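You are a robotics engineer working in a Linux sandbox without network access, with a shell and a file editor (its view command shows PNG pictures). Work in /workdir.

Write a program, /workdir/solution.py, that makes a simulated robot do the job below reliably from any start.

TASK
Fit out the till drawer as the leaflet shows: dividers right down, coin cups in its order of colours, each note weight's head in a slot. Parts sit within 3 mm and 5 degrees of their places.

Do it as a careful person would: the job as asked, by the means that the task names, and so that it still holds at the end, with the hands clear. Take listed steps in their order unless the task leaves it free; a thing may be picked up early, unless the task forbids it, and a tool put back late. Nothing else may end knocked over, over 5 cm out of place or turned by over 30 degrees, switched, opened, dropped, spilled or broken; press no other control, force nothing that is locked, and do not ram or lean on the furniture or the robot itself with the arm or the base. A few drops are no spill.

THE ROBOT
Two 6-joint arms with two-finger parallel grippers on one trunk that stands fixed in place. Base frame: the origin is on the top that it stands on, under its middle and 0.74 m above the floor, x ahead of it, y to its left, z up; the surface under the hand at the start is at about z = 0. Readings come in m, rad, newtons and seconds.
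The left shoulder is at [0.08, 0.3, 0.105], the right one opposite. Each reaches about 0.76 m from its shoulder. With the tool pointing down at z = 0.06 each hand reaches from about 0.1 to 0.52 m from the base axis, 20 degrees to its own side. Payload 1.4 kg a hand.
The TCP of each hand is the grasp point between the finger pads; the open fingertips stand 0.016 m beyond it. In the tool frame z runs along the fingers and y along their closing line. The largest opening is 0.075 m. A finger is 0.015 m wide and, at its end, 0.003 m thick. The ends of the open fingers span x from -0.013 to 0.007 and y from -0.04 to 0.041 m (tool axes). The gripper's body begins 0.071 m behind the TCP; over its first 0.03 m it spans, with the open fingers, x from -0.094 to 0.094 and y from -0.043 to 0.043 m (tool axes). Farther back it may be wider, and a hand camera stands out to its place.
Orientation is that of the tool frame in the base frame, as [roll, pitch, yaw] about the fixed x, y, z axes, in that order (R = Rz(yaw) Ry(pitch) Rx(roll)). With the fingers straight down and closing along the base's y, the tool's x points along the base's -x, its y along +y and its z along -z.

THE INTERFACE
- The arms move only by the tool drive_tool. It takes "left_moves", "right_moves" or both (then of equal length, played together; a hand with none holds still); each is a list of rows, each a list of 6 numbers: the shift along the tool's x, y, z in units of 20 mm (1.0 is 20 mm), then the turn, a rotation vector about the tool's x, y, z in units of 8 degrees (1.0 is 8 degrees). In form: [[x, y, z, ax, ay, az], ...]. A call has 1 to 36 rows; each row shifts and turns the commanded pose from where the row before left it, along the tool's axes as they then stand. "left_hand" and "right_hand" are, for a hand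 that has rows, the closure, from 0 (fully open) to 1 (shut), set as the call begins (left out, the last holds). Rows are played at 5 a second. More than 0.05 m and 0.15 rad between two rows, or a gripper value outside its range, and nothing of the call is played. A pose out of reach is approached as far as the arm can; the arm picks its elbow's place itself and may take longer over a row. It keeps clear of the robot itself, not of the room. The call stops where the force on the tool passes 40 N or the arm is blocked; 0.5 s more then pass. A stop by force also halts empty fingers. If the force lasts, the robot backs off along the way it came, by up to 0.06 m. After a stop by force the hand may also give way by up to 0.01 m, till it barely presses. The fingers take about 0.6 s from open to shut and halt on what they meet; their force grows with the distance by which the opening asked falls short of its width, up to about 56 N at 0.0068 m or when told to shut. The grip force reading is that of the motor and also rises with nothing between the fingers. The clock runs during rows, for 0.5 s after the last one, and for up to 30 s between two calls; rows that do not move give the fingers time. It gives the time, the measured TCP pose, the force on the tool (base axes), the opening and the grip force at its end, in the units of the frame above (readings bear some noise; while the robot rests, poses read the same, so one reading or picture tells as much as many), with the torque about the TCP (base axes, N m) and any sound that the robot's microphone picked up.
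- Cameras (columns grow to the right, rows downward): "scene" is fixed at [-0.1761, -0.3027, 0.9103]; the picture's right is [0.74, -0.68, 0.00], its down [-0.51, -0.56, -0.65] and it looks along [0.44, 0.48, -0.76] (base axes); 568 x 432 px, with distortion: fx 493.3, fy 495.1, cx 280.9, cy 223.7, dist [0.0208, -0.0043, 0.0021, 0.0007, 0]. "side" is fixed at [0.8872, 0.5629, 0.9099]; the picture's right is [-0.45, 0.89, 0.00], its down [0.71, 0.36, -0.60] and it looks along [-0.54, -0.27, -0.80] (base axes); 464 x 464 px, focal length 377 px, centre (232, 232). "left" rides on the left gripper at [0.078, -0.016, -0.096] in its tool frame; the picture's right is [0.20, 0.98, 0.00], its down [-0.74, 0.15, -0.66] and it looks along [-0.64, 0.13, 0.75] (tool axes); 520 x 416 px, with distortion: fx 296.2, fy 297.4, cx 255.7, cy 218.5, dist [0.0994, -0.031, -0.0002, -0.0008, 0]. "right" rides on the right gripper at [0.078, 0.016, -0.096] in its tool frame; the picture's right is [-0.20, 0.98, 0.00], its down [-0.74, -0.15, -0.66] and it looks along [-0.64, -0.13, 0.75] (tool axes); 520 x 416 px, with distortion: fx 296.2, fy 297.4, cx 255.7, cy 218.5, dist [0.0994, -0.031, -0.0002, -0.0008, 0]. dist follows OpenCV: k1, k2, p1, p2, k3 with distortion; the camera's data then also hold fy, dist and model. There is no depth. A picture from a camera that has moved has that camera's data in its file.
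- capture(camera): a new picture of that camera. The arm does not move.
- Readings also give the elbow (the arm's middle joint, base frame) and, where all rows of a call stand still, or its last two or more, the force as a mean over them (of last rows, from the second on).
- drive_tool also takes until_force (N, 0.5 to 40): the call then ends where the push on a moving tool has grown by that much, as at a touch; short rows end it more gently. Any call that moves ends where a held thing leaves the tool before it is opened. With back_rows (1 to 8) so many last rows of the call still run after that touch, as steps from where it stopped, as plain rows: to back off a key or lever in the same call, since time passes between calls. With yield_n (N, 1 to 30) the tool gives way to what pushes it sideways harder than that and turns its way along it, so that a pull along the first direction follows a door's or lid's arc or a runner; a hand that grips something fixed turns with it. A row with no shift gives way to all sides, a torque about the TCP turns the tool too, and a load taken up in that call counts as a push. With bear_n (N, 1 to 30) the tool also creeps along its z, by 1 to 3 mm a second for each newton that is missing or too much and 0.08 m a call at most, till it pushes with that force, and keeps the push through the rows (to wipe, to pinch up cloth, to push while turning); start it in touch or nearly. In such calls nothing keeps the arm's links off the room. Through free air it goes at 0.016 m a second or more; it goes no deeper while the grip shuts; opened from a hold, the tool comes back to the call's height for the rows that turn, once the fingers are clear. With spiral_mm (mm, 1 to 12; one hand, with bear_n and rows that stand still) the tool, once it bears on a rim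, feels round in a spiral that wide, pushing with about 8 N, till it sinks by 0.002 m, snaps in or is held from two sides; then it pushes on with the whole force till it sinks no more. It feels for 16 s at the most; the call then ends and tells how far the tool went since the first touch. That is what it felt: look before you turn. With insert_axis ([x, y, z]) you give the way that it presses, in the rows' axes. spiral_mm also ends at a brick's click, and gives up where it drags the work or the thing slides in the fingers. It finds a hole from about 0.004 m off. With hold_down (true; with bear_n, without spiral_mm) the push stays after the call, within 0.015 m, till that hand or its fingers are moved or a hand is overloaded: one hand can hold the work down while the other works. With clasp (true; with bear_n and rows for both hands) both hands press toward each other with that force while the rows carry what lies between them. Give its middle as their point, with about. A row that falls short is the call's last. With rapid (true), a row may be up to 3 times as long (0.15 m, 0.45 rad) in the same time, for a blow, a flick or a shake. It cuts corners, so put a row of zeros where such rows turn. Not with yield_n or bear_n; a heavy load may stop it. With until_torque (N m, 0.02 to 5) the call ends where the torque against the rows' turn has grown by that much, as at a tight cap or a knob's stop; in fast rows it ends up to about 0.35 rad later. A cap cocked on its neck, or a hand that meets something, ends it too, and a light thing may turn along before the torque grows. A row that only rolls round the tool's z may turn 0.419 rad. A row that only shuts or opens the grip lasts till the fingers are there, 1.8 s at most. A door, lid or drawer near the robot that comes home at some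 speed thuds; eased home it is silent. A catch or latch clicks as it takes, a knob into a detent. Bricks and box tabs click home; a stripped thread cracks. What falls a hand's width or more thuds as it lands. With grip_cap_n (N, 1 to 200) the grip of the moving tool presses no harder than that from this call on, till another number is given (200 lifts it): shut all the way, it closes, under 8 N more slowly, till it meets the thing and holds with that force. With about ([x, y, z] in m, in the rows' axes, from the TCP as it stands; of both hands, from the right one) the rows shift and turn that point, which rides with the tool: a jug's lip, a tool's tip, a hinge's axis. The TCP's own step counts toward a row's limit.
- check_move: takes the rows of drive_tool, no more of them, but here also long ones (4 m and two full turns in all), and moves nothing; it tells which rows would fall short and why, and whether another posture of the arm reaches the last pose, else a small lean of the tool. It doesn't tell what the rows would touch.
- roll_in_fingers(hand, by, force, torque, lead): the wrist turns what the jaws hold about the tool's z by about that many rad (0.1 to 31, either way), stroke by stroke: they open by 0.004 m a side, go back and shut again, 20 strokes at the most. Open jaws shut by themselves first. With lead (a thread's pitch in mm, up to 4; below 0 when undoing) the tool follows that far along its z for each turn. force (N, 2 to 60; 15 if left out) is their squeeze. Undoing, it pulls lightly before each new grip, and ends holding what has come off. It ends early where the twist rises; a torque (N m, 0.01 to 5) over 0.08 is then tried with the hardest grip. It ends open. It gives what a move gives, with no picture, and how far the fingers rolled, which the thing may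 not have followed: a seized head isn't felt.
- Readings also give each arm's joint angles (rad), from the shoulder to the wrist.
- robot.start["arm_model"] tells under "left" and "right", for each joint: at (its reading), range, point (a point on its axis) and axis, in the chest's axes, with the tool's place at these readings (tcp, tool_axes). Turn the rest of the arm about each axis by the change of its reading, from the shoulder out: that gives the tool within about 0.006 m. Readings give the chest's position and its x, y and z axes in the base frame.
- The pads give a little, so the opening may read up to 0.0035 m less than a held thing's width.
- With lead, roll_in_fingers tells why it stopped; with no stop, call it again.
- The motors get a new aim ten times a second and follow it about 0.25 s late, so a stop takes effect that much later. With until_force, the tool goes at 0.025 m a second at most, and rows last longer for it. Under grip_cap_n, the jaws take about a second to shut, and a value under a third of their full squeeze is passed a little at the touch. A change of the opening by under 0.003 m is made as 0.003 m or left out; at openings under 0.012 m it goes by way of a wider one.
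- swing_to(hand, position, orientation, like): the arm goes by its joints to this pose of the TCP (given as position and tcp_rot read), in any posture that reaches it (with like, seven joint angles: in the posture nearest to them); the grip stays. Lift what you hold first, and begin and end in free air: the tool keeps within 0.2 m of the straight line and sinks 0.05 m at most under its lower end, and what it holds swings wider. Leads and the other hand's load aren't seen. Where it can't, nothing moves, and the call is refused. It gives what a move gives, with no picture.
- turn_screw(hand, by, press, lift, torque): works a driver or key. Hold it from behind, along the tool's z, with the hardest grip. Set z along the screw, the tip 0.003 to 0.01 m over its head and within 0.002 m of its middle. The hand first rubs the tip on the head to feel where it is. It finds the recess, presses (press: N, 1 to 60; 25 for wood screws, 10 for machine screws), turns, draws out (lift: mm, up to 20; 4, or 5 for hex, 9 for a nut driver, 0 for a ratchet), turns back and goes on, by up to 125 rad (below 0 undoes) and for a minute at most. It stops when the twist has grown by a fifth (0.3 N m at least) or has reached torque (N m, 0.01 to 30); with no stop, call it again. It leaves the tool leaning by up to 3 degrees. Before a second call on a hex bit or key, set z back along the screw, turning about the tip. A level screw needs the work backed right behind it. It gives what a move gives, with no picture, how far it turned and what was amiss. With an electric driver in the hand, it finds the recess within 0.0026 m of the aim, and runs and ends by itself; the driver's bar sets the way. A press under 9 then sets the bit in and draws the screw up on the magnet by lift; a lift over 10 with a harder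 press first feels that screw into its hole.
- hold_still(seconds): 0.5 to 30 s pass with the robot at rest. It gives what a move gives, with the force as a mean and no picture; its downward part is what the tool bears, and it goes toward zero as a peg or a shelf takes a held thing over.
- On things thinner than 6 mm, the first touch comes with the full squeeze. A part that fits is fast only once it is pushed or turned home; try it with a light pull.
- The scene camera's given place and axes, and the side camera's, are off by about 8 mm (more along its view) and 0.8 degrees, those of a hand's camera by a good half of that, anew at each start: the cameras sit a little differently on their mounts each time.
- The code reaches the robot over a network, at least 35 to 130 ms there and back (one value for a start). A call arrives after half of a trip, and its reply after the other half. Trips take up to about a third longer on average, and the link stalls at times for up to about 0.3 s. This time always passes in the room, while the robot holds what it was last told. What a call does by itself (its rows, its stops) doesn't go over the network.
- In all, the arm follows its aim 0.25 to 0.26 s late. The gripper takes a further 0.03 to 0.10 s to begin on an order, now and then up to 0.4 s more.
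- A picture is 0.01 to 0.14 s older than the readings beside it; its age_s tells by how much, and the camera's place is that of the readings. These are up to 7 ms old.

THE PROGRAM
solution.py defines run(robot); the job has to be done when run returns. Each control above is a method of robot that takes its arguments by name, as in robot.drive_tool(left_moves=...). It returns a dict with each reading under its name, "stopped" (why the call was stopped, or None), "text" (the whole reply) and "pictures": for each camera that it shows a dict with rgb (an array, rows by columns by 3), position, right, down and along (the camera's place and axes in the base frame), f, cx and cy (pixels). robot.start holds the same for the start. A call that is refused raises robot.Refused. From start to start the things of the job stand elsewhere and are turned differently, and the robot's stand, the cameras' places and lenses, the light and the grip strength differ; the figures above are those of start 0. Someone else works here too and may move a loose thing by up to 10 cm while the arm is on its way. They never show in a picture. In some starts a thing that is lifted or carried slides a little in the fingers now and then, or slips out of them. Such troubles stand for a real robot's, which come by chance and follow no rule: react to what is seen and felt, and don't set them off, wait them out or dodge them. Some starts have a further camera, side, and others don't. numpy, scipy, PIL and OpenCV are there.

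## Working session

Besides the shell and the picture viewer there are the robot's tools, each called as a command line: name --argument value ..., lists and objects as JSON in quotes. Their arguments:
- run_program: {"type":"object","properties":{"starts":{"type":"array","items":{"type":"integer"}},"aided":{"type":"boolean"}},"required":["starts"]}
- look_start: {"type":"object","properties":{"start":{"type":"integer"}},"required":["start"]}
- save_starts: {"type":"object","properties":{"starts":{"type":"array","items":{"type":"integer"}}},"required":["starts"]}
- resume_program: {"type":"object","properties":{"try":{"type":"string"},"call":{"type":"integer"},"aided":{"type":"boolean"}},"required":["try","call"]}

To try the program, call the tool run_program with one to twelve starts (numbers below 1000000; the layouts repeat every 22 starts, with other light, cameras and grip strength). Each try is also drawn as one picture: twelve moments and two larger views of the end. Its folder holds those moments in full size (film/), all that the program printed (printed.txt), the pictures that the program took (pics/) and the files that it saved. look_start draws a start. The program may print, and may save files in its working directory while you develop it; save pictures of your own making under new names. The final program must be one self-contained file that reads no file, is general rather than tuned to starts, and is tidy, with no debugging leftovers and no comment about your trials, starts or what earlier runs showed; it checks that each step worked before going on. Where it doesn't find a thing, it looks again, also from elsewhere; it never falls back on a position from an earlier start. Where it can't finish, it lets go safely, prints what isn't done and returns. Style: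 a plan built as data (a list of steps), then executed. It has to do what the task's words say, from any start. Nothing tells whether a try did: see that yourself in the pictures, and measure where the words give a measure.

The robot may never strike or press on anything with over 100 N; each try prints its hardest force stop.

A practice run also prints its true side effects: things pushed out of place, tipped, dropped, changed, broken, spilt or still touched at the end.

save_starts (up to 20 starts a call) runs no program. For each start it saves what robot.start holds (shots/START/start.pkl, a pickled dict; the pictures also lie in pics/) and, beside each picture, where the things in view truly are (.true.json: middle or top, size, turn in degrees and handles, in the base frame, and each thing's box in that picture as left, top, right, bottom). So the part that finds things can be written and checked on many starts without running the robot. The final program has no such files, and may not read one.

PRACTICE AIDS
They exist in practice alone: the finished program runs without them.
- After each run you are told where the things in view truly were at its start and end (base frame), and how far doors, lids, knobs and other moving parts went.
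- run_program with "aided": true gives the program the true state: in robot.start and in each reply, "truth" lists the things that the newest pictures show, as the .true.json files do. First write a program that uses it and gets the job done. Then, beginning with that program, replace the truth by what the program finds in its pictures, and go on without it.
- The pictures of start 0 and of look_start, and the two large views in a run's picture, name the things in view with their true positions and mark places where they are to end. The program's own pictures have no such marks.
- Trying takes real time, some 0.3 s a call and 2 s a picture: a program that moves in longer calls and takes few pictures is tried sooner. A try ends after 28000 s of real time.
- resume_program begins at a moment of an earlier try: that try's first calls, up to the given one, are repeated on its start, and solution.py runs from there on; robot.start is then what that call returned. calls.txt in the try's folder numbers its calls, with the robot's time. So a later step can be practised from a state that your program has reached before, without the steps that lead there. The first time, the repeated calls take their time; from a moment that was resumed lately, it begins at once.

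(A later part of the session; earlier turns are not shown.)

```bash
cd /workdir; cat src/a_geometry.py src/b_parts.py src/c_kinematics.py
```

```text
"""Fit out the till drawer: dividers, coin cups and note weights, as the leaflet shows.

The arms are soft and their readings are off by degrees, so all fine work is guided by the
hand cameras.  Edge models of the parts are fitted to every picture, and one Kalman filter
keeps the poses of the parts, the errors of the arms and the places of the cameras.
Lengths are in metres and angles in radians; poses are 4 x 4 matrices.
"""
import contextlib
import copy
import itertools
from collections import namedtuple

import cv2
import numpy as np
from scipy.sparse.csgraph import shortest_path
from scipy.spatial.transform import Rotation

MM = 1e-3
DEG = np.pi / 180
HANDS = ("left", "right")


class Trouble(Exception):
    """A step did not work."""


# ---------------------------------------------------------------- poses

def pose(position=(0, 0, 0), turn=(0, 0, 0)):
    """The pose with this position and this rotation vector."""
    matrix = np.eye(4)
    matrix[:3, :3] = cv2.Rodrigues(np.array(turn, float))[0]
    matrix[:3, 3] = position
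    return matrix


def flat_pose(x, y, yaw=0.0, z=0.0):
    return pose((x, y, z), (0, 0, yaw))


def pose_of(rotation, position):
    matrix = np.eye(4)
    matrix[:3, :3] = Rotation.from_matrix(rotation).as_matrix()
    matrix[:3, 3] = position
    return matrix


def inverse(matrix):
    out = np.zeros_like(matrix)
    back = np.swapaxes(matrix[..., :3, :3], -1, -2)
    out[..., :3, :3] = back
    out[..., :3, 3] = -(back @ matrix[..., :3, 3:])[..., 0]
    out[..., 3, 3] = 1
    return out


def carry(matrix, points):
    """The points, given in the pose's own frame, in the frame outside it."""
    return np.asarray(points) @ matrix[:3, :3].T + matrix[:3, 3]


def from_twist(twist):
    return pose(twist[:3], twist[3:])


def to_twist(matrix):
    return np.r_[matrix[:3, 3], Rotation.from_matrix(matrix[:3, :3]).as_rotvec()]


def is_near(first, second, tolerance):
    return (np.abs(to_twist(inverse(first) @ second)) < tolerance).all()


def adjoint(matrix):
    """Takes a small shift and turn from the pose's own frame to the frame outside it."""
    out = np.zeros((6, 6))
    out[:3, :3] = out[3:, 3:] = matrix[:3, :3]
    out[:3, 3:] = np.cross(matrix[:3, 3], matrix[:3, :3].T).T
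    return out


def turns(axis, angles):
    """Rotation matrices about one coordinate axis, for an array of angles."""
    angles = np.asarray(angles, float)
    out = np.zeros(angles.shape + (3, 3))
    i, j = (axis + 1) % 3, (axis + 2) % 3
    out[..., axis, axis] = 1
    out[..., i, i] = out[..., j, j] = np.cos(angles)
    out[..., j, i] = np.sin(angles)
    out[..., i, j] = -np.sin(angles)
    return out


def yaw_of(matrix):
    return np.arctan2(matrix[1, 0], matrix[0, 0])


def wrap(angle):
    return (angle + np.pi) % (2 * np.pi) - np.pi


def unit(vector):
    return vector / (np.linalg.norm(vector, axis=-1, keepdims=True) + 1e-12)


def lifted(matrix, height):
    out = np.array(matrix)
    out[..., 2, 3] += height
    return out


HALF_TURN = flat_pose(0, 0, np.pi)


# ---------------------------------------------------------------- the things of the job

Edges = namedtuple("Edges", "points ways faces length")


class Shape:
    """A body made of boxes and upright posts, given in millimetres, with samples of its edges.

    A box is (x0, x1, y0, y1, z0, z1) and a post (x, y, radius, z0, z1).  Each edge sample has
    a point, the edge's direction, and the ways that lead from it over its two faces.  The solid
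    is a coarser set of boxes to keep clear of; the patches are boxes for each of its paints.  Other
    things may stand on its floor, which then does not hide their lower edges.
    """

    def __init__(self, boxes, posts=(), solid=None, patches=None, spacing=2.0, floor=-1.0):
        self.floor = floor
        self.boxes = np.array(boxes, float).reshape(-1, 3, 2) * MM
        self.posts = np.array(posts, float).reshape(-1, 5) * MM
        around = [[(x - r, x + r), (y - r, y + r), (z0, z1)] for x, y, r, z0, z1 in self.posts]
        self.solid = np.array(list(self.boxes) + around) if solid is None else np.reshape(solid, (-1, 3, 2)) * MM
        self.patches = [np.reshape(patch, (-1, 3, 2)) * MM for patch in patches or [boxes]]
        self.bounds = np.stack([self.solid[..., 0].min(0), self.solid[..., 1].max(0)], -1)
        self.corners = np.array(list(itertools.product(*self.bounds)))
        self.middle = self.bounds.mean(1)
        self.radius = np.linalg.norm(self.corners[0] - self.middle)
        self.sharp = self.sample_edges(spacing * MM)

    def holds(self, points):
        spans = points[:, None, :, None] - self.boxes
        return ((spans[..., 0] > 0) & (spans[..., 1] < 0)).all(2).any(1)

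    def sample_edges(self, spacing):
        """Samples the edges that stand out, leaving out the seams between boxes."""
        rows = []
        for box, axis, i, j in itertools.product(self.boxes, range(3), (0, 1), (0, 1)):
            way, first, second = np.eye(3)[[axis, (axis + 1) % 3, (axis + 2) % 3]]
            size = box[axis, 1] - box[axis, 0]
            count = max(1, round(size / spacing))
            points = (np.outer(box[axis, 0] + (np.arange(count) + 0.5) * size / count, way)
                      + first * box[:, i] + second * box[:, j])
            filled = sum(self.holds(points + 0.2 * MM * (a * first + b * second)).astype(int)
                         for a in (-1, 1) for b in (-1, 1))
            rows += [np.r_[point, way, first * (1 - 2 * i), second * (1 - 2 * j), size / count]
                     for point in points[filled == 1]]
        rows = np.array(rows)
        return Edges(rows[:, :3], rows[:, 3:6], rows[:, 6:12].reshape(-1, 2, 3), rows[:, 12])

    def edges(self, eye):
        """The sharp edges, and the outlines of the posts as they are seen from this point."""
        parts = [self.sharp]
        for x, y, radius, low, high in self.posts:
            toward = np.arctan2(eye[1] - y, eye[0] - x)
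            count = 10
            share = (np.arange(count) + 0.5) / count
            up = np.tile([0.0, 0.0, 1.0], (count, 1))
            for side in (-1, 1):
                out = turns(2, np.full(count, toward + side * np.pi / 2))[..., 0]
                points = [x, y, 0] + radius * out + up * (low + share * (high - low))[:, None]
                parts.append(Edges(points, up, np.stack([-out, -out], 1), np.full(count, (high - low) / count)))
            rim = turns(2, toward + np.pi * (0.6 + 0.8 * share))
            parts.append(Edges([x, y, high] + (radius - 0.4 * MM) * rim[..., 0], rim[..., 1],
                               np.stack([-rim[..., 0]] * 2, 1), np.full(count, 0.8 * np.pi * radius / count)))
        return Edges(*map(np.concatenate, zip(*parts)))

    def hides(self, eye, points):
        """Whether the body stands between the eye and each point."""
        rays = points - eye
        reach = np.linalg.norm(rays, axis=1)
        rays = rays / reach[:, None] + 1e-12
        reach = reach - 0.6 * MM
        cuts = (self.boxes - eye[:, None])[None] / rays[:, None, :, None]
        enter = np.minimum(cuts[..., 0], cuts[..., 1]).max(2)
        leave = np.maximum(cuts[..., 0], cuts[..., 1]).min(2)
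        hidden = ((leave > enter + 1e-5) & (enter < reach[:, None]) & (leave > 0)).any(1)
        for x, y, radius, low, high in self.posts:
            offset = eye[:2] - (x, y)
            flat, near = (rays[:, :2] ** 2).sum(1), rays[:, :2] @ offset
            square = near ** 2 - flat * (offset @ offset - (radius - 0.5 * MM) ** 2)
            half = np.sqrt(np.maximum(square, 0))
            ends = np.sort((np.array([low, high]) - eye[2]) / rays[:, 2:], 1)
            enter, leave = np.maximum((-near - half) / flat, ends[:, 0]), np.minimum((half - near) / flat, ends[:, 1])
            hidden |= (leave > enter) & (enter < reach) & (leave > 0)
        return hidden

    def distance(self, points):
        """From each point to the body; below zero inside it."""
        solid = self.solid
        beyond = np.abs(points[..., None, :] - solid.mean(2)) - (solid[..., 1] - solid[..., 0]) / 2
        return (np.linalg.norm(np.maximum(beyond, 0), axis=-1) + np.minimum(beyond.max(-1), 0)).min(-1)


def between(half, gaps):
    """The stretches from -half to half that the gaps, each a (middle, width), leave."""
    ends = [-half] + [middle + side * width / 2 for middle, width in sorted(gaps) for side in (-1, 1)] + [half]
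    return list(zip(ends[::2], ends[1::2]))


CROSSINGS = (-84, 0, 84)             # the short dividers' places along the drawer, in mm
BAYS = (-126, -42, 42, 126)          # the middles of the compartments between them
LONG_AT = -43                        # the long divider's place across the drawer
RACK_SLOTS = (-75, -25, 25, 75)
FLOOR, RIM = 8 * MM, 60 * MM         # the drawer's floor and the top of its walls
DIVIDER_HEIGHT = 46 * MM


def drawer_shape():
    """The origin is under the middle of the inside; y runs from the green front to the back."""
    grooves = [(x, 7) for x in CROSSINGS]
    boxes = [(-185, 185, -140, -124, 0, 66), (-177, 177, -124, 134, 0, 8), (-177, 177, -124, -118, 8, 60),
             (-177, 177, 127.5, 134, 8, 60), (-177, -171, -118, 112, 8, 60), (171, 177, -118, 112, 8, 60)]
    boxes += [(*x, -118, -112, 8, 60) for x in between(171, grooves)]
    boxes += [(*x, *y, 8, 60) for x in ((-171, -165), (165, 171)) for y in between(112, [(LONG_AT, 7)])]
    boxes += [(*x, 112, 118, 8, 60) for x in between(177, grooves + [(x, 7.4) for x in BAYS])]
    boxes += [(*x, 118, 127.5, 8, 60) for x in between(177, [(x, 15.4) for x in BAYS])]
    solid = boxes[:2] + [(-177, 177, -124, -112, 0, 60), (-177, 177, 112, 134, 0, 60), (-177, -165, -124, 134, 0, 60),
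                         (165, 177, -124, 134, 0, 60), (-12, 12, -162, -140, 0, 46)]
    return Shape(boxes, solid=solid, patches=[boxes[:1], boxes[1:]], spacing=3, floor=FLOOR)


def divider_shape(half, notches, low, high):
    """Along x, standing on z = 0; the notches are cut between the heights low and high."""
    whole = (high, 46) if low == 0 else (0, low)
    boxes = [(-half, half, -3, 3, *whole)] + [(*x, -3, 3, low, high) for x in between(half, notches)]
    return Shape(boxes, solid=[(-half, half, -3, 3, 0, 46)])


DRAWER = drawer_shape()
RACK = Shape([(-95, 95, -80, 80, 0, 6)] + [(*x, -80, 80, 6, 18) for x in between(95, [(x, 8) for x in RACK_SLOTS])],
             solid=[(-95, 95, -80, 80, 0, 18)], spacing=3)
LONG = divider_shape(169, [(x, 8) for x in CROSSINGS], 22.5, 46)
SHORT = divider_shape(116, [(LONG_AT, 7)], 0, 23.4)
CUP = Shape([(-38, 38, -32, 32, 0, 3), (-38, 38, -32, -29.4, 3, 38), (-38, 38, 29.4, 32, 3, 38),
             (-38, -35.4, -29.4, 29.4, 3, 38), (35.4, 38, -29.4, 29.4, 3, 38), (-2, 2, -29.4, 29.4, 3, 38)])
WEIGHT = Shape([(-7.4, 7.4, -54.8, 38.7, 0, 5.1), (-2, 2, 33.7, 38.7, 5.1, 17.5), (-2, 2, 38.7, 49, 0, 17.5),
                (-6, 6, 49, 54.7, 0, 17.5)], posts=[(0, 0, 3.5, 5.1, 21.5), (0, 0, 6, 21.5, 41.5)], spacing=1.5)
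LEAFLET = Shape([(-210, 210, 0, 1, 0, 298), (64, 188, -0.5, 0, 26, 114)],          # the sheet and its plan view
                solid=[(-212, 212, -4, 4, -12, 302), (-212, 212, 0, 175, -12, 200)], spacing=4,
                patches=[[(x0, x1, -1, -0.6, z0, z1) for x0, x1, z0, z1 in areas] for areas in (
                    [(10, 200, 272, 292), (-200, 200, 141, 151), (-200, -100, 6, 20), (-190, 200, 225, 238)],
                    [(66, 186, 56, 112), (-55, 20, 70, 95), (-175, -122, 178, 200)])])
LEAFLET_LEAN = pose((0, 0, 10 * MM), (-30 * DEG, 0, 0))
PLAN_CUPS = [(x * MM, 0, 40 * MM) for x in (81.7, 111.7, 141.7, 171.7)]            # where the plan shows the cups

# Colours against the table's: a line through (log red/green, log blue/green), its width, and the log brightness.
Paint = namedtuple("Paint", "line width levels")
PAINTS = {
    "table": Paint([(-0.02, 0.03), (0.02, -0.03)], 0.04, (-1.2, 0.6)),
    "wood": Paint([(0.17, -0.28), (0.42, -0.57)], 0.065, (-1.0, 1.2)),
    "green": Paint([(-0.14, -0.22), (0.0, -0.24)], 0.07, (-1.6, 0.4)),
    "walnut": Paint([(0.24, -0.26), (0.43, -0.55)], 0.07, (-2.0, -0.1)),
    "birch": Paint([(0.16, -0.28), (0.24, -0.36)], 0.05, (-0.6, 0.9)),
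    "brass": Paint([(0.06, -0.12), (0.12, -0.42), (0.27, -0.65), (0.38, -1.0)], 0.09, (-1.4, 1.5)),
    "red": Paint([(0.5, -0.12), (1.6, -0.45)], 0.14, (-2.6, 0.5)),
    "yellow": Paint([(0.25, -0.6), (0.33, -1.1), (0.45, -1.9)], 0.1, (-2.0, 0.5)),
    "blue": Paint([(-0.14, 0.24), (-0.6, 0.55)], 0.07, (-2.2, 0.1)),
    "white": Paint([(0.08, -0.1), (0.15, -0.2)], 0.045, (-1.0, 1.2)),
}
CUP_COLOURS = ("red", "yellow", "blue", "white")

# The places in the drawer.
LONG_SEAT = flat_pose(0, LONG_AT * MM, 0, FLOOR)
SHORT_SEATS = [flat_pose(x * MM, 0, np.pi / 2, FLOOR) for x in CROSSINGS]
CUP_SEATS = [flat_pose(x * MM, -79 * MM, 0, FLOOR) for x in BAYS]
WEIGHT_SEATS = [flat_pose(x * MM, 70.9 * MM, 0, FLOOR) for x in BAYS]

# ---------------------------------------------------------------- the arms' kinematics

JOINTS = [0, 1, 3, 4, 5, 6]          # the third of the seven readings is no joint
LINK_MASSES = (1.5, 1.0, 0.5, 0.4, 0.9)
Frames = namedtuple("Frames", "tool points axes link")


class Chain:
    """One arm: base yaw, three pitch joints, wrist yaw and roll.  Works on arrays of postures."""

    def __init__(self, start, hand):
        model = start["arm_model"][hand]
        at = np.array(model["at"])[JOINTS]
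        points = np.array(model["point"])[JOINTS] + start["chest position"]
        axes = unit(np.array(model["axis"])[JOINTS])
        self.limits = np.array(model["range"])[JOINTS]
        self.sense = np.sign(axes[0, 2])
        self.base = np.array([points[0, 0], points[0, 1], points[1, 2]])
        self.reach_out = np.linalg.norm(points[1] - self.base)
        upper, fore = points[2] - points[1], points[3] - points[2]
        self.upper, self.fore = np.linalg.norm(upper), np.linalg.norm(fore)
        self.bend = at[2] - np.arccos(unit(upper) @ unit(fore))
        along = unit(np.cross(axes[4], axes[3])) * self.sense
        self.wrist = (points[4] - points[3]) @ along
        tcp = np.array(model["tcp"]) + start["chest position"]
        self.tip = np.array(model["tool_axes"]) @ (tcp - points[3] - self.wrist * along)
        self.tip[1] = 0
        self.upright = np.eye(3)

    def mounted(self, mount):
        """The same arm with its base at this pose."""
        chain = copy.copy(self)
        chain.base, chain.upright = mount[:3, 3], mount[:3, :3]
        return chain

    def frames(self, q):
        """The tool's pose, a point and the axis of each joint, and the axes of the wrist link."""
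        q = np.asarray(q, float)
        heading = self.upright @ turns(2, self.sense * q[..., 0])
        out, across, up = heading[..., 0], heading[..., 1], heading[..., 2]

        def leaning(angle):
            return np.sin(angle)[..., None] * out + np.cos(angle)[..., None] * up

        shoulder = self.base + self.reach_out * out
        elbow = shoulder + self.upper * leaning(q[..., 1])
        wrist = elbow + self.fore * leaning(q[..., 1] + q[..., 2] - self.bend)
        link = heading @ turns(1, q[..., 1:4].sum(-1))
        centre = wrist + self.wrist * link[..., 2]
        hand = link @ turns(0, self.sense * (q[..., 4] - np.pi / 2)) @ turns(2, self.sense * q[..., 5])
        tool = np.zeros(q.shape[:-1] + (4, 4))
        tool[..., :3, :3], tool[..., :3, 3], tool[..., 3, 3] = hand, centre + hand @ self.tip, 1
        points = np.stack([self.base + 0 * out, shoulder, elbow, wrist, centre, centre], -2)
        axes = np.stack([self.sense * up, across, across, across,
                         self.sense * link[..., 0], self.sense * hand[..., 2]], -2)
        return Frames(tool, points, axes, link)

    def tool(self, q):
        return self.frames(q).tool

    def solve(self, tool):
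        """The postures for these tool poses; NaN where the arm is too short."""
        centre = (tool[..., :3, 3] - tool[..., :3, :3] @ self.tip - self.base) @ self.upright
        yaw = np.arctan2(centre[..., 1], centre[..., 0])
        local = turns(2, -yaw) @ self.upright.T @ tool[..., :3, :3]
        pitch = np.arctan2(local[..., 0, 2], local[..., 2, 2]) % (2 * np.pi)
        out = np.hypot(centre[..., 0], centre[..., 1]) - self.reach_out - self.wrist * np.sin(pitch)
        up = centre[..., 2] - self.wrist * np.cos(pitch)
        cosine = (out ** 2 + up ** 2 - self.upper ** 2 - self.fore ** 2) / (2 * self.upper * self.fore)
        knee = np.where(np.abs(cosine) < 1, np.arccos(np.clip(cosine, -1, 1)), np.nan)
        shoulder = np.arctan2(out, up) - np.arctan2(self.fore * np.sin(knee), self.upper + self.fore * cosine)
        elbow = knee + self.bend
        return np.stack([self.sense * yaw, shoulder, elbow, pitch - shoulder - elbow,
                         np.pi / 2 - self.sense * np.arcsin(np.clip(local[..., 1, 2], -1, 1)),
                         self.sense * np.arctan2(local[..., 1, 0], local[..., 1, 1])], -1)

    def jacobian(self, q):
        """The tool's shift and turn, in its own axes, for a small turn of each joint."""
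        frames = self.frames(q)
        back = frames.tool[:3, :3].T
        return np.vstack([back @ np.cross(frames.axes, frames.tool[:3, 3] - frames.points).T,
                          back @ frames.axes.T])

    def load(self, q):
        """The torque of the arm's own weight on each joint."""
        frames = self.frames(q)
        joints = frames.points
        palm = frames.tool[..., :3, 3] + frames.tool[..., :3, :3] @ np.array([-0.03, 0, -0.1])
        middles = [(joints[..., i, :] + joints[..., i + 1, :]) / 2 for i in (1, 2, 3)]
        torque = np.zeros(np.shape(q))
        for last, (mass, middle) in enumerate(zip(LINK_MASSES, middles + [joints[..., 4, :], palm]), 2):
            moments = np.cross(middle[..., None, :] - joints[..., :last, :], [0, 0, -9.81 * mass])
            torque[..., :last] += (moments * frames.axes[..., :last, :]).sum(-1)
        return torque

    def margin(self, q):
        """How far the postures are from the joints' ends, a straight elbow, and the camera meeting the shoulder."""
        frames = self.frames(q)
        camera = frames.tool[..., :3, :] @ np.array([0.082, 0, -0.104, 1])
        rooms = [np.minimum(q - self.limits[:, 0], self.limits[:, 1] - q).min(-1), (q[..., 2] - self.bend - 0.25) / 2,
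                 8 * (np.linalg.norm(camera - frames.points[..., 1, :], axis=-1) - 0.073)]
        return np.nan_to_num(np.min(rooms, 0), nan=-1.0)

    def balls(self, q, opening):
        """The middles of the balls that enclose the fingers, the hand and the arm."""
        frames = self.frames(q)
        joints, tool = frames.points, frames.tool
        local = HAND_BALLS[:, :3] * [1, -self.sense, 1] + np.outer(HAND_BALLS[:, 4], [0, -self.sense * opening / 2, 0])
        hand = local @ np.swapaxes(tool[..., :3, :3], -1, -2) + tool[..., None, :3, 3]
        base, shoulder, elbow, wrist, centre = (joints[..., i, :] for i in range(5))
        forearm = (frames.link @ turns(1, -np.asarray(q)[..., 3]))[..., 2] * self.fore * np.cos(self.bend)
        motor = centre - 0.085 * frames.link[..., 0]
        ends = np.stack([base * [1, 1, 0], shoulder, elbow, wrist - forearm, wrist, centre, motor], -2)
        link, share = ARM_BALLS[:, 0].astype(int), ARM_BALLS[:, 1:2]
        return np.concatenate([hand, ends[..., link, :] * (1 - share) + ends[..., link + 1, :] * share], -2)


def hand_balls():
    """Rows of x, y, z and radius in the left tool's frame, and the side to which the ball opens."""
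    finger = [(13, 3, (-3, 3)), (7, 4, (-8, -2, 4)), (0, 5.5, (-13, -5, 3)), (-10, 8, (-20, -9, 1)),
              (-22, 11, (-28, -14, -1)), (-38, 15, (-44, -24, -4)), (-56, 18, (-78, -54, -30, -6)),
              (-72, 21, (-76, -44, -12))]
    rows = [(x, side * 0.85 * radius, z, radius, side) for z, radius, xs in finger for x in xs for side in (-1, 1)]
    rows += [(-44, 0, z, 38, 0) for z in (-95, -130, -165)]
    rows += [(0, 0, -120, 18, 0), (25, -5, -125, 18, 0), (50, -10, -122, 18, 0), (82, -17, -104, 30, 0)]
    return np.array(rows, float) * [MM, MM, MM, MM, 1]


HAND_BALLS = hand_balls()
ARM_BALLS = np.array([(link, share, radius) for link, radius, shares in (
    (5, 0.038, [0.5, 1]), (4, 0.042, [0.5, 1]), (3, 0.042, np.linspace(0.2, 1, 5)), (2, 0.05, [0.7]),
    (1, 0.045, np.linspace(1, 0, 6)), (0, 0.05, [0.45])) for share in shares])
BALL_RADII = np.r_[HAND_BALLS[:, 3], ARM_BALLS[:, 2]]
```

```bash
cd /workdir; cat src/d_estimate.py src/e_arm.py
```

```text
# ---------------------------------------------------------------- what is believed, and how firmly

class Estimate:
    """A Kalman filter over the small errors of all that is known only roughly."""

    SIZE = 180

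    def __init__(self):
        self.spread = np.zeros((self.SIZE, self.SIZE))
        self.members, self.used = [], 0

    def enrol(self, member, count):
        self.members.append(member)
        self.used += count
        return slice(self.used - count, self.used)

    def fade(self, slots, keep, sigmas):
        """Keeps that share of these errors and adds fresh ones."""
        self.spread[slots] *= np.reshape(keep, (-1, 1))
        self.spread[:, slots] *= keep
        self.spread[slots, slots] += np.diag(np.square(sigmas))

    def save(self):
        return self.spread.copy(), [dict(vars(member)) for member in self.members]

    def restore(self, saved):
        self.spread = saved[0].copy()
        for member, state in zip(self.members, saved[1]):
            vars(member).update(state)

    def absorb(self, jacobian, information, pull):
        """Takes in a measurement, given as the curvature and the slope of its log-likelihood."""
        cross = self.spread @ jacobian.T
        gain = cross @ np.linalg.inv(np.eye(len(pull)) + information @ jacobian @ cross)
        self.spread -= gain @ information @ cross.T
        self.spread = (self.spread + self.spread.T) / 2
        for member in self.members:
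            member.correct((gain @ pull)[member.slots])


def sigmas_of(shift_mm, turn_deg):
    return np.r_[np.ones(3) * shift_mm * MM, np.ones(3) * turn_deg * DEG]


class Frame:
    """A pose that is known roughly, in the base frame or in a parent that carries it."""

    def __init__(self, estimate):
        self.estimate, self.slots = estimate, estimate.enrol(self, 6)
        self.parent = self.local = None

    @property
    def pose(self):
        return self.local if self.parent is None else self.parent.pose @ self.local

    def put(self, local, sigmas, parent=None):
        self.parent, self.local = parent, local
        self.estimate.fade(self.slots, 0, sigmas)

    def loosen(self, sigmas, about=np.eye(4)):
        """Allows for an unknown move, whose sigmas hold in the axes of a pose given in this frame."""
        root = adjoint(about) * sigmas
        self.estimate.spread[self.slots, self.slots] += root @ root.T

    def attach(self, parent):
        """Stays where it is, but from now on moves with this parent."""
        change = np.eye(Estimate.SIZE)
        change[self.slots] = self.jacobian(parent)
        self.estimate.spread = change @ self.estimate.spread @ change.T
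        self.parent, self.local = parent, self.seen_from(parent)

    def shift(self, by):
        """Moves by an exactly known pose, given in its own frame."""
        change = np.eye(Estimate.SIZE)
        change[self.slots, self.slots] = adjoint(inverse(by))
        self.estimate.spread = change @ self.estimate.spread @ change.T
        self.local = self.local @ by

    def expect(self, local, sigmas, about=np.eye(4)):
        """Takes in that the pose in the parent is about this one."""
        root = adjoint(about) * sigmas
        information = np.linalg.inv(root @ root.T)
        self.estimate.absorb(self.jacobian(self.parent), information,
                             information @ to_twist(inverse(self.local) @ local))

    def seen_from(self, other):
        return self.pose if other is None else inverse(other.pose) @ self.pose

    def jacobian(self, other=None):
        """How the pose, as seen from the other frame, shifts and turns with the filter's errors."""
        if other is not None:
            return self.jacobian() - adjoint(inverse(self.seen_from(other))) @ other.jacobian()
        out = np.zeros((6, Estimate.SIZE))
        out[:, self.slots] = np.eye(6)
        return out if self.parent is None else out + adjoint(inverse(self.local)) @ self.parent.jacobian()

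    def spread(self, other=None):
        jacobian = self.jacobian(other)
        return jacobian @ self.estimate.spread @ jacobian.T

    def correct(self, step):
        if self.local is not None:
            self.local = self.local @ from_twist(step)


class Tool:
    """The true pose of a hand.

    The arm's base stands a little off its place, and each joint is off its reading by an offset,
    a sag and some slack.  Only in the start posture are the fingertips about where they are read.
    """

    OFFSETS = np.array([14, 16, 22, 38, 28, 42]) * 1e-3
    SAG = np.array([0, 0.5, 4.5, 6.5, 5, 4]) * 1e-3       # rad for each N m
    SLACK = np.array([4, 2, 2.5, 3, 3.5, 3.5]) * 1e-3

    def __init__(self, estimate, nominal, read):
        self.mount = Frame(estimate)
        self.mount.put(pose(nominal.base, (0, -0.009, 0)), sigmas_of([15, 10, 8], [0.35, 0.35, 0.01]))
        self.estimate, self.chain, self.slots = estimate, nominal, estimate.enrol(self, 18)
        self.slack = slice(self.slots.stop - 6, self.slots.stop)
        self.errors = np.array([np.zeros(6), self.SAG, np.zeros(6)])
        estimate.fade(self.slots, 0, np.r_[self.OFFSETS, 0, 0.0015, 0.003, 0.004, 0.004, 0.004, self.SLACK])
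        self.read, self.load, self.posture, self.pose = read, None, None, None
        self.moved_to(read)
        information = np.eye(3) / (3 * MM) ** 2
        estimate.absorb(self.jacobian()[:3], information, information @ (inverse(self.pose) @ nominal.tool(read))[:3, 3])

    def error_at(self, q):
        return self.errors[0] + self.errors[1] * self.chain.load(q) + self.errors[2]

    def moved_to(self, read):
        way = np.abs(read - self.read)
        keep = np.exp(-np.linalg.norm(way) / 0.5) * (1 - 0.15 * np.minimum(way / 0.01, 1))
        self.estimate.fade(self.slack, keep, self.SLACK * np.sqrt(1.002 - keep ** 2))
        self.errors = self.errors * [np.ones(6), np.ones(6), keep]
        self.read, self.load = read, self.chain.load(read)
        self.correct(np.zeros(18))

    def strain(self, share=1.5):
        """Touching something bends the arm in ways that its motors do not read."""
        self.estimate.fade(self.slack, 1, share * self.SLACK)

    def jacobian(self):
        out = adjoint(inverse(self.pose) @ self.mount.pose) @ self.mount.jacobian()
        out[:, self.slots] = self.chain.jacobian(self.posture) @ np.hstack([np.eye(6), np.diag(self.load), np.eye(6)])
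        return out

    def correct(self, step):
        self.errors = self.errors + step.reshape(3, 6)
        self.chain = self.chain.mounted(self.mount.pose)
        self.posture = self.read + self.errors[0] + self.errors[1] * self.load + self.errors[2]
        self.pose = self.chain.tool(self.posture)


# ---------------------------------------------------------------- driving an arm

FULL_OPENING = 0.075
FRICTION = np.array([7, 17, 17, 12, 12, 12]) * 1e-3      # about how far each joint trails its command
RUN_UP = 0.022                                           # a turn that takes up any joint's play
SLOW, EASY, BRISK = 2 * MM, 4 * MM, 8 * MM               # how far the tool goes in a row


def camera_pose(picture):
    return pose_of(np.array([picture["right"], picture["down"], picture["along"]]).T, picture["position"])


class Arm:
    """Takes true postures, allows for the arm's errors and friction, and sends them as rows."""

    def __init__(self, robot, estimate, hand):
        self.robot, self.hand = robot, hand
        self.nominal = Chain(robot.start, hand)
        self.tool = Tool(estimate, self.nominal, self.posture_in(robot.start))
        self.camera = Frame(estimate)
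        self.camera.put(inverse(self.nominal.tool(self.tool.read)) @ camera_pose(robot.start["pictures"][hand]),
                        sigmas_of([4, 4, 5], 0.4), self.tool)
        self.command, self.lead = None, np.zeros(6)
        self.trail = np.array([-FRICTION, FRICTION])
        self.opening = robot.start[hand + "_opening"]
        self.held = None

    @property
    def chain(self):
        return self.tool.chain

    def posture_in(self, reply):
        """The joint readings, worked out from the pose readings, which are finer."""
        rotation = Rotation.from_euler("xyz", reply[self.hand + "_tcp_rot"]).as_matrix()
        read = self.nominal.solve(pose_of(rotation, reply[self.hand + "_position"]))
        return np.array(reply[self.hand + "_joint angles"])[JOINTS] if np.isnan(read).any() else read

    def take_readings(self, reply):
        self.tool.moved_to(self.posture_in(reply))
        self.opening = reply[self.hand + "_opening"]
        part = self.held
        if part is not None and self.opening < part.grip.width / 2 - MM:
            part.attach(None)
            self.held = self.command = part.grip = None
            part.doubted = True
            raise Trouble(f"the {part.name} slipped out of the {self.hand} hand")

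    def margin(self, q):
        return self.nominal.margin(q - self.tool.error_at(np.nan_to_num(q)))

    def take_command(self):
        """Makes the commanded pose a known one again: the pose where the hand stands."""
        here = self.nominal.tool(self.tool.read)
        try:
            self.take_readings(self.robot.swing_to(
                hand=self.hand, position=here[:3, 3].tolist(), like=np.insert(self.tool.read, 2, 0).tolist(),
                orientation=Rotation.from_matrix(here[:3, :3]).as_euler("xyz").tolist()))
        except self.robot.Refused:
            pass
        self.command, self.lead = here, np.zeros(6)

    def send(self, commands, opening=None, **options):
        """Plays one row for each commanded posture.  Tells whether all of them were played."""
        if self.command is None:
            self.take_command()
        if opening is not None:
            options[self.hand + "_hand"] = float(np.clip(1 - opening / FULL_OPENING, 0, 1))
        rows = []
        for target in self.nominal.tool(commands):
            twist = to_twist(inverse(self.command) @ target)
            count = int(max(np.linalg.norm(twist[:3]) / 0.048, np.linalg.norm(twist[3:]) / 0.14)) + 1
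            for share in np.arange(count, 0, -1):
                step = to_twist(inverse(self.command) @ target) / share
                rows.append((step / sigmas_of(20, 8)).tolist())
                self.command = self.command @ from_twist(step)
        for first in range(0, len(rows), 36):
            try:
                reply = self.robot.drive_tool(**{self.hand + "_moves": rows[first:first + 36]}, **options)
            except self.robot.Refused as refusal:
                self.command = None
                raise Trouble(f"the {self.hand} arm refused a move") from refusal
            self.take_readings(reply)
            if reply["stopped"] or "out of reach" in reply["text"]:
                self.command = None
                return False
        return True

    def follow(self, path, opening=None, **options):
        """Goes through these true postures, one a row, commanding ahead of each joint's friction."""
        reads = np.array(path) - self.tool.error_at(np.array(path))
        commands = []
        for read, step in zip(reads, np.diff(reads, axis=0, prepend=[self.tool.read])):
            self.lead = np.clip(self.lead + step / 0.0015, -1, 1)
            commands.append(read + (self.trail[0] * (1 - self.lead) + self.trail[1] * (1 + self.lead)) / 2)
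        commands = np.clip(commands, self.chain.limits[:, 0] + 0.005, self.chain.limits[:, 1] - 0.005)
        return self.send(np.vstack([commands, commands[-1]]), opening, **options)

    def paced(self, corners, pace):
        """Postures along the straight joint moves between the corners, easing in and out."""
        dense = np.vstack([np.linspace(a, b, 20) for a, b in zip(corners, corners[1:])])
        steps = np.maximum(np.linalg.norm(np.diff(self.chain.tool(dense)[:, :3, 3], axis=0), axis=1),
                           0.25 * np.linalg.norm(np.diff(dense, axis=0), axis=1))
        along = np.r_[0, np.cumsum(steps + 1e-9)]
        count = int(along[-1] / pace) + 3
        speeds = np.minimum(np.minimum(np.arange(1, count + 1), np.arange(count, 0, -1)), 3)
        return np.column_stack([np.interp(np.cumsum(speeds) / speeds.sum() * along[-1], along, q) for q in dense.T])

    def glide(self, poses, pace, opening=None, **options):
        """Moves the tool on straight lines through these poses, easing off at each of them."""
        path, start, posture = [], self.tool.pose, self.tool.posture
        for end in poses:
            twist = to_twist(inverse(start) @ end)
            count = int((np.linalg.norm(twist[:3]) + 0.1 * np.linalg.norm(twist[3:])) / 0.015) + 1
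            line = self.chain.solve(np.array([start @ from_twist(twist * (i + 1) / count) for i in range(count)]))
            if np.isnan(line).any():
                raise Trouble(f"the {self.hand} hand cannot reach")
            path += list(self.paced([posture, *line], pace))
            start, posture = end, line[-1]
        return self.follow(path, opening, **options)

    def settle(self, target):
        """Comes down to a pose with a run-up of every joint, and learns from the miss how far they trail."""
        above, goal = self.chain.solve(np.array([lifted(target, 18 * MM), target]))
        if np.isnan(above + goal).any():
            raise Trouble(f"the {self.hand} hand cannot reach")
        rising = goal - above > -0.003
        start = goal - np.where(rising, 1, -1) * np.maximum(np.abs(goal - above), RUN_UP)
        if self.follow(np.vstack([self.paced([self.tool.posture, start], BRISK), self.paced([start, goal], EASY)])):
            self.trail[rising.astype(int), range(6)] += 0.8 * np.clip(goal - self.tool.posture, -0.012, 0.012)

    def rise(self, height):
        """Goes straight up by this much, or as far as the arm can."""
        steps = np.array([lifted(self.tool.pose, share * height) for share in np.linspace(0.1, 1, 10)])
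        steps = steps[np.cumprod(self.margin(self.chain.solve(steps)) > -0.02).astype(bool)]
        return len(steps) > 0 and self.glide(steps[-1:], BRISK)

    def relax(self):
        """Commands the pose where the hand stands, so that it does not spring aside on letting go."""
        self.lead = np.zeros(6)
        self.send([self.tool.read + self.trail.mean(0)] * 2)

    def set_fingers(self, opening, **options):
        """Opens or shuts the fingers while the arm stands still."""
        if self.command is None:
            self.take_command()
        return self.send([self.nominal.solve(self.command)] * 5, opening, **options)
```

```bash
cd /workdir; cat src/f_room.py src/h_eyes.py
```

```text
# ---------------------------------------------------------------- keeping clear, and finding ways

STAND = Shape([(-400, 45, -50, 50, 0, 1000)])                 # the pole between the arms
UNSEEN = Shape([(-100, 900, -900, 900, 0, 75), (490, 900, -900, 900, 0, 290)])
ROOMY = 14 * MM                                               # the gap that a travelling arm keeps
JOINT_EFFORT = np.array([1, 1, 1, 0.7, 0.7, 0.4])


class Part(Frame):
    """A thing on the table.  It has no pose until it has been found."""

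    def __init__(self, estimate, name, shape, paint, rest=np.eye(4)):
        super().__init__(estimate)
        self.name, self.shape, self.paint, self.rest = name, shape, paint, rest
        self.grip, self.inspected, self.doubted, self.failures = None, False, False, 0

    @property
    def known(self):
        return self.local is not None and (not isinstance(self.parent, Part) or self.parent.known)

    def forget(self):
        self.parent = self.local = None

    def jog(self, share):
        """Allows for a move: over the table, or between the finger pads, where a round thing may also spin."""
        if self.grip is None:
            self.loosen(share * sigmas_of([3, 3, 0], [0, 0, 0.1 / self.shape.radius]), inverse(self.rest))
        else:
            spin = 4 if len(self.shape.posts) else 0.15
            self.loosen(share * sigmas_of([4, 0.1, 4], [0.15, 4, spin]), self.grip.spot)

    @property
    def middle(self):
        return carry(self.pose, self.shape.middle)

    def balls(self, at):
        """Middles and radii of balls that enclose it at this pose."""
        size = np.diff(self.shape.bounds)[:, 0]
        counts = np.ceil(size / 0.024).astype(int)
        grid = [low + (np.arange(n) + 0.5) * side / n for (low, _), side, n in zip(self.shape.bounds, size, counts)]
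        middles = np.array(list(itertools.product(*grid)))
        return carry(at, middles), np.full(len(middles), 0.55 * (size / counts).max())


def ball_gaps(middles, radii, others, other_radii):
    """From each ball to the nearest of the other balls."""
    squares = (middles ** 2).sum(-1)[..., None] + (others ** 2).sum(-1) - 2 * middles @ others.T
    return (np.sqrt(np.maximum(squares, 0)) - other_radii).min(-1) - radii


def behind_balls(eye, points, middles, radii):
    """Whether one of the balls stands between the eye and each point.  Also takes arrays of eyes."""
    rays, middles = points - eye[..., None, :], middles - eye[..., None, :]
    reach = np.linalg.norm(rays, axis=-1, keepdims=True)
    along = (rays / reach) @ np.swapaxes(middles, -1, -2)
    inside = radii ** 2 - (middles ** 2).sum(-1)[..., None, :] + along ** 2
    return ((inside > 0) & (along > 0) & (along < reach)).any(-1)


class Room:
    """The arms and the things around them, as they are believed to stand."""

    def __init__(self, robot):
        self.estimate = Estimate()
        self.arms = {hand: Arm(robot, self.estimate, hand) for hand in HANDS}
        self.random = np.random.default_rng(0)
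        self.parts = []
        self.drawer = self.add("drawer", DRAWER, "green wood")
        self.rack = self.add("rack", RACK, "birch")
        self.leaflet = self.add("leaflet", LEAFLET, "white wood", LEAFLET_LEAN)
        self.dividers = [self.add("long divider", LONG, "walnut")] + [
            self.add("short divider", SHORT, "walnut") for _ in CROSSINGS]
        self.cups = {colour: self.add(colour + " cup", CUP, colour) for colour in CUP_COLOURS}
        self.weights = [self.add("note weight", WEIGHT, "brass") for _ in BAYS]
        for divider, x in zip(self.dividers, RACK_SLOTS):
            divider.put(flat_pose(x * MM, 0, np.pi / 2, 6 * MM), sigmas_of([3, 0.6, 0.3], [1.5, 0.2, 0.4]), self.rack)
        self.surveyed = False

    def add(self, *description):
        self.parts.append(Part(self.estimate, *description))
        return self.parts[-1]

    def family(self, part):
        return [part] + [other for other in self.parts if other.parent is part]

    def other(self, arm):
        return self.arms[HANDS[1 - HANDS.index(arm.hand)]]

    def obstacles(self, but=()):
        held = [arm.held for arm in self.arms.values()]
        found = [(part.shape, part.pose) for part in self.parts if part.known and part not in [*but, *held]]
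        return found + [(STAND, np.eye(4))] + ([] if self.surveyed else [(UNSEEN, np.eye(4))])

    def has_space_for(self, part):
        """Whether no other thing stands where this one is thought to be."""
        return all(shape.distance(carry(inverse(at), part.middle)) > (0.01 if shape is part.shape else 0)
                   for shape, at in self.obstacles(self.family(part)) if shape is not UNSEEN)

    def body(self, arm, q=None, opening=None, load=True):
        """The balls of the arm, and of what it holds, in these postures."""
        q = arm.tool.posture if q is None else q
        middles = arm.chain.balls(q, arm.opening if opening is None else opening)
        if arm.held is None or not load:
            return middles, BALL_RADII
        local, radii = arm.held.balls(arm.held.local)
        tool = arm.chain.tool(q)
        held = local @ np.swapaxes(tool[..., :3, :3], -1, -2) + tool[..., None, :3, 3]
        return np.concatenate([held, middles], -2), np.r_[radii, BALL_RADII]

    def clearance(self, arm, q, opening=None, obstacles=None, load=True, alone=False):
        """The least gap between the arm and anything else, for each of these postures."""
        middles, radii = self.body(arm, q, opening, load)
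        front = len(radii) - len(ARM_BALLS)
        folded = np.linalg.norm(middles[..., :front, None, :] - middles[..., None, -7:, :], axis=-1)
        folded = (folded - radii[:front, None] - radii[-7:]).min((-1, -2)) + 5 * MM
        middles, radii = middles[..., :-2, :], radii[:-2]
        gaps = middles[..., 2] - radii
        radii = np.broadcast_to(radii, gaps.shape)
        for shape, at in self.obstacles() if obstacles is None else obstacles:
            local = carry(inverse(at), middles)
            beyond = np.maximum(local - shape.bounds[:, 1], shape.bounds[:, 0] - local)
            near = np.maximum(np.maximum(beyond[..., 0], beyond[..., 1]), beyond[..., 2]) < radii + 0.04
            gaps[near] = np.minimum(gaps[near], shape.distance(local[near]) - radii[near])
        if not alone:
            gaps = np.minimum(gaps, ball_gaps(middles, radii, *self.body(self.other(arm))) - 0.015)
        return np.minimum(gaps.min(-1), np.minimum(folded, 0.04))

    def is_free(self, arm, start, end, ends, roomy):
        """Whether the straight joint move keeps its distance; near its ends it may have less."""
        path = np.linspace(start, end, int(np.abs(end - start).max() / 0.035) + 3)
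        needed = np.full(len(path), roomy)
        for posture, gap in ends:
            needed = np.minimum(needed, gap - 2 * MM + 0.03 * np.linalg.norm(path - posture, axis=1))
        return all((self.clearance(arm, path[part]) >= needed[part]).all() for part in (np.s_[2::5], np.s_[:]))

    def route(self, arm, goal, roomy):
        """The corners of a short free way to the goal, or None."""
        start = arm.tool.posture
        ends = [(q, self.clearance(arm, q)) for q in (start, goal)]
        if self.is_free(arm, start, goal, ends, roomy):
            return [start, goal]
        count = 500
        corners = start + self.random.choice([0, 0, 0.3, 0.5, 0.7, 1, 1], (count, 1)) * (goal - start)
        corners += self.random.uniform(0, 1, (count, 1)) ** 2 * (
            np.array([0, -0.5, -0.3, 0.2, 0, 0]) + self.random.normal(0, 1, (count, 6)) * [0.4, 0.4, 0.4, 0.4, 0.4, 0.6])
        corners = corners[arm.margin(corners) > 0.03]
        nodes = np.vstack([start, goal, corners[self.clearance(arm, corners) > roomy][:120]])
        lengths = np.linalg.norm((nodes[:, None] - nodes) * JOINT_EFFORT, axis=-1) + 0.05
        checked = set()
        for _ in range(400):
            before = shortest_path(lengths, indices=1, return_predecessors=True)[1]
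            if before[0] < 0:
                break
            way = [0]
            while way[-1] != 1:
                way.append(before[way[-1]])
            for a, b in zip(way, way[1:]):
                if (a, b) not in checked and not self.is_free(arm, nodes[a], nodes[b], ends, roomy):
                    lengths[a, b] = lengths[b, a] = np.inf
                    break
                checked.add((a, b))
            else:
                return list(nodes[way])
        return None

    def travel(self, arm, goal, opening=None):
        for roomy in (ROOMY, ROOMY, 0.6 * ROOMY, 0.3 * ROOMY):
            corners = self.route(arm, goal, roomy)
            if corners is not None:
                if arm.follow(arm.paced(corners, 0.022 if arm.held else 0.03), opening):
                    return
                raise Trouble(f"the {arm.hand} arm was stopped on its way")
        raise Trouble(f"no free way for the {arm.hand} arm")

    def vantages(self, arm, points, distances, subject=None, avoid=None):
        """Free postures from which the arm's camera sees these points, the best first."""
        count, uniform = 12000, self.random.uniform
        aims = Rotation.from_euler("ZYZ", np.c_[uniform(0, 2 * np.pi, count), np.arccos(uniform(-1, -0.45, count)),
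                                                uniform(0, 2 * np.pi, count)])
        away = uniform(*distances, count)
        cameras = np.tile(np.eye(4), (count, 1, 1))
        cameras[:, :3, 3] = points.mean(0) - away[:, None] * aims.as_matrix()[:, :, 2]
        cameras[:, :3, :3] = (aims * Rotation.from_rotvec(uniform([-0.5, -0.4, 0], [-0.1, 0.4, 0], (count, 3)))).as_matrix()
        postures = arm.chain.solve(cameras @ inverse(arm.camera.local))
        usable = np.flatnonzero(arm.margin(postures) > 0.05)[:500]
        usable = usable[self.clearance(arm, postures[usable]) > 1.5 * ROOMY]
        if len(usable) == 0:
            return []
        postures, cameras, away = postures[usable], cameras[usable], away[usable]
        own, radii = self.body(arm, postures)
        eyes = cameras[:, :3, 3]
        local = (points - eyes[:, None]) @ cameras[:, :3, :3]
        seen = (np.abs(local[..., 0]) < 0.76 * local[..., 2]) & (np.abs(local[..., 1]) < 0.64 * local[..., 2])
        before_lens = np.linalg.norm(own[0] - eyes[0], axis=1) > 0.06
        for balls in ((own[:, before_lens], radii[before_lens]), self.body(self.other(arm), load=False)):
            seen &= ~behind_balls(eyes, points, *balls)
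        effort = np.linalg.norm((postures - arm.tool.posture) * JOINT_EFFORT, axis=1)
        worth = seen.mean(1) * (distances[0] / away) ** 0.5 * (eyes[:, 2] / away) ** 0.3 - 0.02 * effort
        if avoid:
            worth[ball_gaps(own, radii, *avoid).min(-1) < 0.04] = -1
        best = [i for i in np.argsort(-worth)[:40] if worth[i] > 0]
        for shape, at in self.obstacles([subject]):
            for i in best if shape is not UNSEEN else []:
                worth[i] *= 1 - 0.9 * shape.hides(carry(inverse(at), eyes[i]), carry(inverse(at), points)).mean()
        return [postures[i] for i in sorted(best, key=lambda i: -worth[i])]


# ---------------------------------------------------------------- looking at things

TABLE_TINT = (-0.07, 0.1, -0.65)
Find = namedtuple("Find", "quality pose")


def is_good(found):
    return found.score > 0.4 and found.length > 70 and found.share > 0.3 or found.score > 0.65 and found.length > 300


class Eyes:
    """Takes pictures and brings the room's beliefs into line with them."""

    def __init__(self, robot, room):
        self.robot, self.room = robot, room
        self.cameras = {hand: arm.camera for hand, arm in room.arms.items()}
        for name, picture in robot.start["pictures"].items():
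            if name not in HANDS:
                self.cameras[name] = Frame(room.estimate)
                self.cameras[name].put(camera_pose(picture), sigmas_of([10, 10, 20], 1.0))
        self.table_tints = {name: [] for name in self.cameras}

    def take(self, name):
        return self.develop(name, self.robot.capture(camera=name)["pictures"][name])

    def develop(self, name, picture):
        """Makes a view of a picture, balancing its colours on the table, the bluest large thing in sight."""
        view = View(picture, self.cameras[name])
        points = carry(inverse(view.camera.pose), self.room.random.uniform([0.05, -0.45, 0], [0.55, 0.45, 0], (800, 3)))
        points = points[view.inside(view.project(points)) & (points[:, 2] > 0.05)]
        self.table_tints[name] += list(sample(view.tints, view.project(points[~self.hider(view, None)(points)])))
        tints = np.array(self.table_tints[name] or [TABLE_TINT])
        blueness = tints[:, 1] - tints[:, 0]
        view.tints -= np.median(tints[np.abs(blueness - np.percentile(blueness, 80, method="nearest")) < 0.06], 0)
        return view

    def hider(self, view, part):
        """A test of whether the robot or another thing hides points, given in the camera's frame."""
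        back = inverse(view.camera.pose)
        bodies = [self.room.body(arm, load=False) for arm in self.room.arms.values()]
        middles, radii = carry(back, np.vstack([body[0] for body in bodies])), np.tile(BALL_RADII, 2)
        keep = np.linalg.norm(middles, axis=1) > 0.055
        others = [(other.shape, inverse(back @ other.pose)) for other in self.room.parts
                  if other.known and other is not part]

        def hidden(points):
            eye = np.zeros(3)
            out = behind_balls(eye, points, middles[keep], radii[keep] + MM)
            for shape, into in others:
                middle = carry(inverse(into), shape.middle)
                near = ~out & behind_balls(eye, 10 * points, middle[None], np.array([shape.radius]))
                near |= ~out & (np.linalg.norm(middle) < shape.radius)
                if near.any():
                    out[near] = shape.hides(into[:3, 3], np.maximum(carry(into, points[near]), (-1, -1, shape.floor)))
            return out
        return hidden

    def believe(self, view, part, found):
        """Takes a fit into the filter, less what the guess had added to it."""
        jacobian = part.jacobian(view.camera)
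        step = to_twist(inverse(part.seen_from(view.camera)) @ found.pose)
        pull = found.information @ step + np.linalg.solve(part.spread(view.camera) + 1e-12 * np.eye(6), step)
        floor = np.diag(sigmas_of(0.15, 0.15 * MM / part.shape.radius / DEG) ** 2)
        soften = np.linalg.inv(np.eye(6) + found.information @ floor)
        self.room.estimate.absorb(jacobian, soften @ found.information, soften @ pull)

    def measure(self, view, part):
        return fit(view, part, part.seen_from(view.camera), part.spread(view.camera),
                   self.hider(view, part), self.room.random)

    def track(self, view, parts=None):
        """Measures these things, or else all known ones, each carrier before what it carries.  Gives the fits."""
        fits = {}
        for part in sorted(parts or self.room.parts, key=lambda part: part.parent is not None):
            if part.known:
                fits[part] = self.measure(view, part)
                if is_good(fits[part]):
                    self.believe(view, part, fits[part])
        return fits

    def watch(self, arms, parts):
        """Measures things with these hands' cameras, trying also whether they have shifted.  Gives those seen."""
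        estimate, views, trials = self.room.estimate, [self.take(arm.hand) for arm in arms], []
        before = estimate.save()
        for share, handicap in ((0, 0), (1, 0.12), (2.5, 0.2)):
            estimate.restore(before)
            for part in parts:
                part.jog(share)
            for arm in arms:
                arm.tool.strain(2 * share)
            fits = [pair for view in views for pair in self.track(view, parts).items()]
            merit = sum(found.score * min(1, found.length / 250) for _, found in fits) - handicap
            trials.append((merit, {part for part, found in fits if is_good(found)}, estimate.save()))
            if all(found.score > 0.6 or found.length < 70 for _, found in fits):
                break
        _, seen, best = max(trials, key=lambda trial: trial[0])
        estimate.restore(best)
        return seen

    def try_place(self, view, part, at, pattern):
        """Puts a thing, with what it carries, about here and fits it to the view.  Tells how well it fits."""
        part.put(flat_pose(*at), sigmas_of([300, 300, 0.3], [0.1, 0.1, 4 if part.shape.radius > 0.1 else 8]))
        reach = np.linalg.norm(part.pose[:3, 3] - view.camera.pose[:3, 3])
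        self.room.estimate.absorb(part.jacobian(view.camera)[:2], np.eye(2) / (0.015 * reach) ** 2, np.zeros(2))
        part.shift(part.rest)
        fits = []
        for member in self.room.family(part):
            fits.append(self.measure(view, member))
            if fits[-1].length > 70 and fits[-1].score > 0.25:
                self.believe(view, member, fits[-1])
        lengths = [found.length for found in fits]
        if sum(lengths) < 100 or np.mean([found.share for found in fits]) < 0.6:
            return 0
        score, weakest = np.average([(found.score, found.weakest) for found in fits], 0, lengths)
        at, hidden, painted = part.seen_from(view.camera), self.hider(view, part), []
        for paint, spots in pattern.marks.items():
            spots = carry(inverse(part.rest), spots)
            seen = carry(at, spots[~part.shape.hides(inverse(at)[:3, 3], spots)])
            pixels = view.project(seen[view.inside(view.project(seen)) & ~hidden(seen)])
            painted.append((sample(view.paint(paint), pixels).sum() + 0.5) / (len(pixels) + 1))
        return np.cbrt(score * weakest * min(painted))

    def unexplained(self, view):
        """Marks the pixels that show neither the robot nor a known thing."""
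        mask = np.ones(view.image.shape[:2], np.float32)
        back = inverse(view.camera.pose)
        for part in self.room.parts:
            if part.known:
                for box in part.shape.boxes:
                    corners = carry(back @ part.pose, list(itertools.product(*box)))
                    if corners[:, 2].min() > 0.02:
                        cv2.fillConvexPoly(mask, cv2.convexHull(view.project(corners).round().astype(np.int32)), 0)
        for arm in self.room.arms.values():
            for middle, radius in zip(carry(back, self.room.body(arm, load=False)[0]), BALL_RADII):
                if middle[2] > 1.5 * radius and np.abs(middle[:2]).max() < 1.2 * middle[2]:
                    cv2.circle(mask, view.project(middle).round().astype(int), int(view.focal[0] * radius / middle[2]), 0, -1)
        return cv2.erode(mask, np.ones((5, 5)))

    def search(self, view, part, enough):
        """Seeks a thing anew and takes its best place if that fits well enough.  Gives the fit and the pose."""
        estimate, random = self.room.estimate, self.room.random
        pattern = template([(member.shape, part.rest if member is part else member.local, member.paint)
                            for member in self.room.family(part)], random)
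        kept = estimate.save()
        part.forget()
        blank, best = estimate.save(), Find(0, None)
        for place in propose(view, pattern, self.unexplained(view), random):
            quality = self.try_place(view, part, place, pattern)
            if quality > best.quality and self.room.has_space_for(part):
                best = Find(quality, part.pose)
                kept = estimate.save() if quality >= enough else kept
            estimate.restore(blank)
        estimate.restore(kept)
        return best

    def is_turned_round(self, view, part):
        """Whether the edges that only one of its ends has speak for the thing standing the other way round."""
        poses = [part.seen_from(view.camera) @ turn for turn in (np.eye(4), HALF_TURN)]
        lines = [outline(view, part.shape, at, self.hider(view, part)) for at in poses]
        support = []
        for own, other in (lines, lines[::-1]):
            if min(len(own.pixels), len(other.pixels)) < 8:
                return False
            apart = np.linalg.norm(own.pixels[:, None] - other.pixels, axis=-1).min(1) > 2.5
            offsets, worth = edge_candidates(view, part.paint, own, 2)
            support.append(((worth * np.exp(-0.5 * offsets ** 2)).max(1) - 0.3)[apart].sum())
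        return support[1] > max(support[0], 0) + 1.5
```

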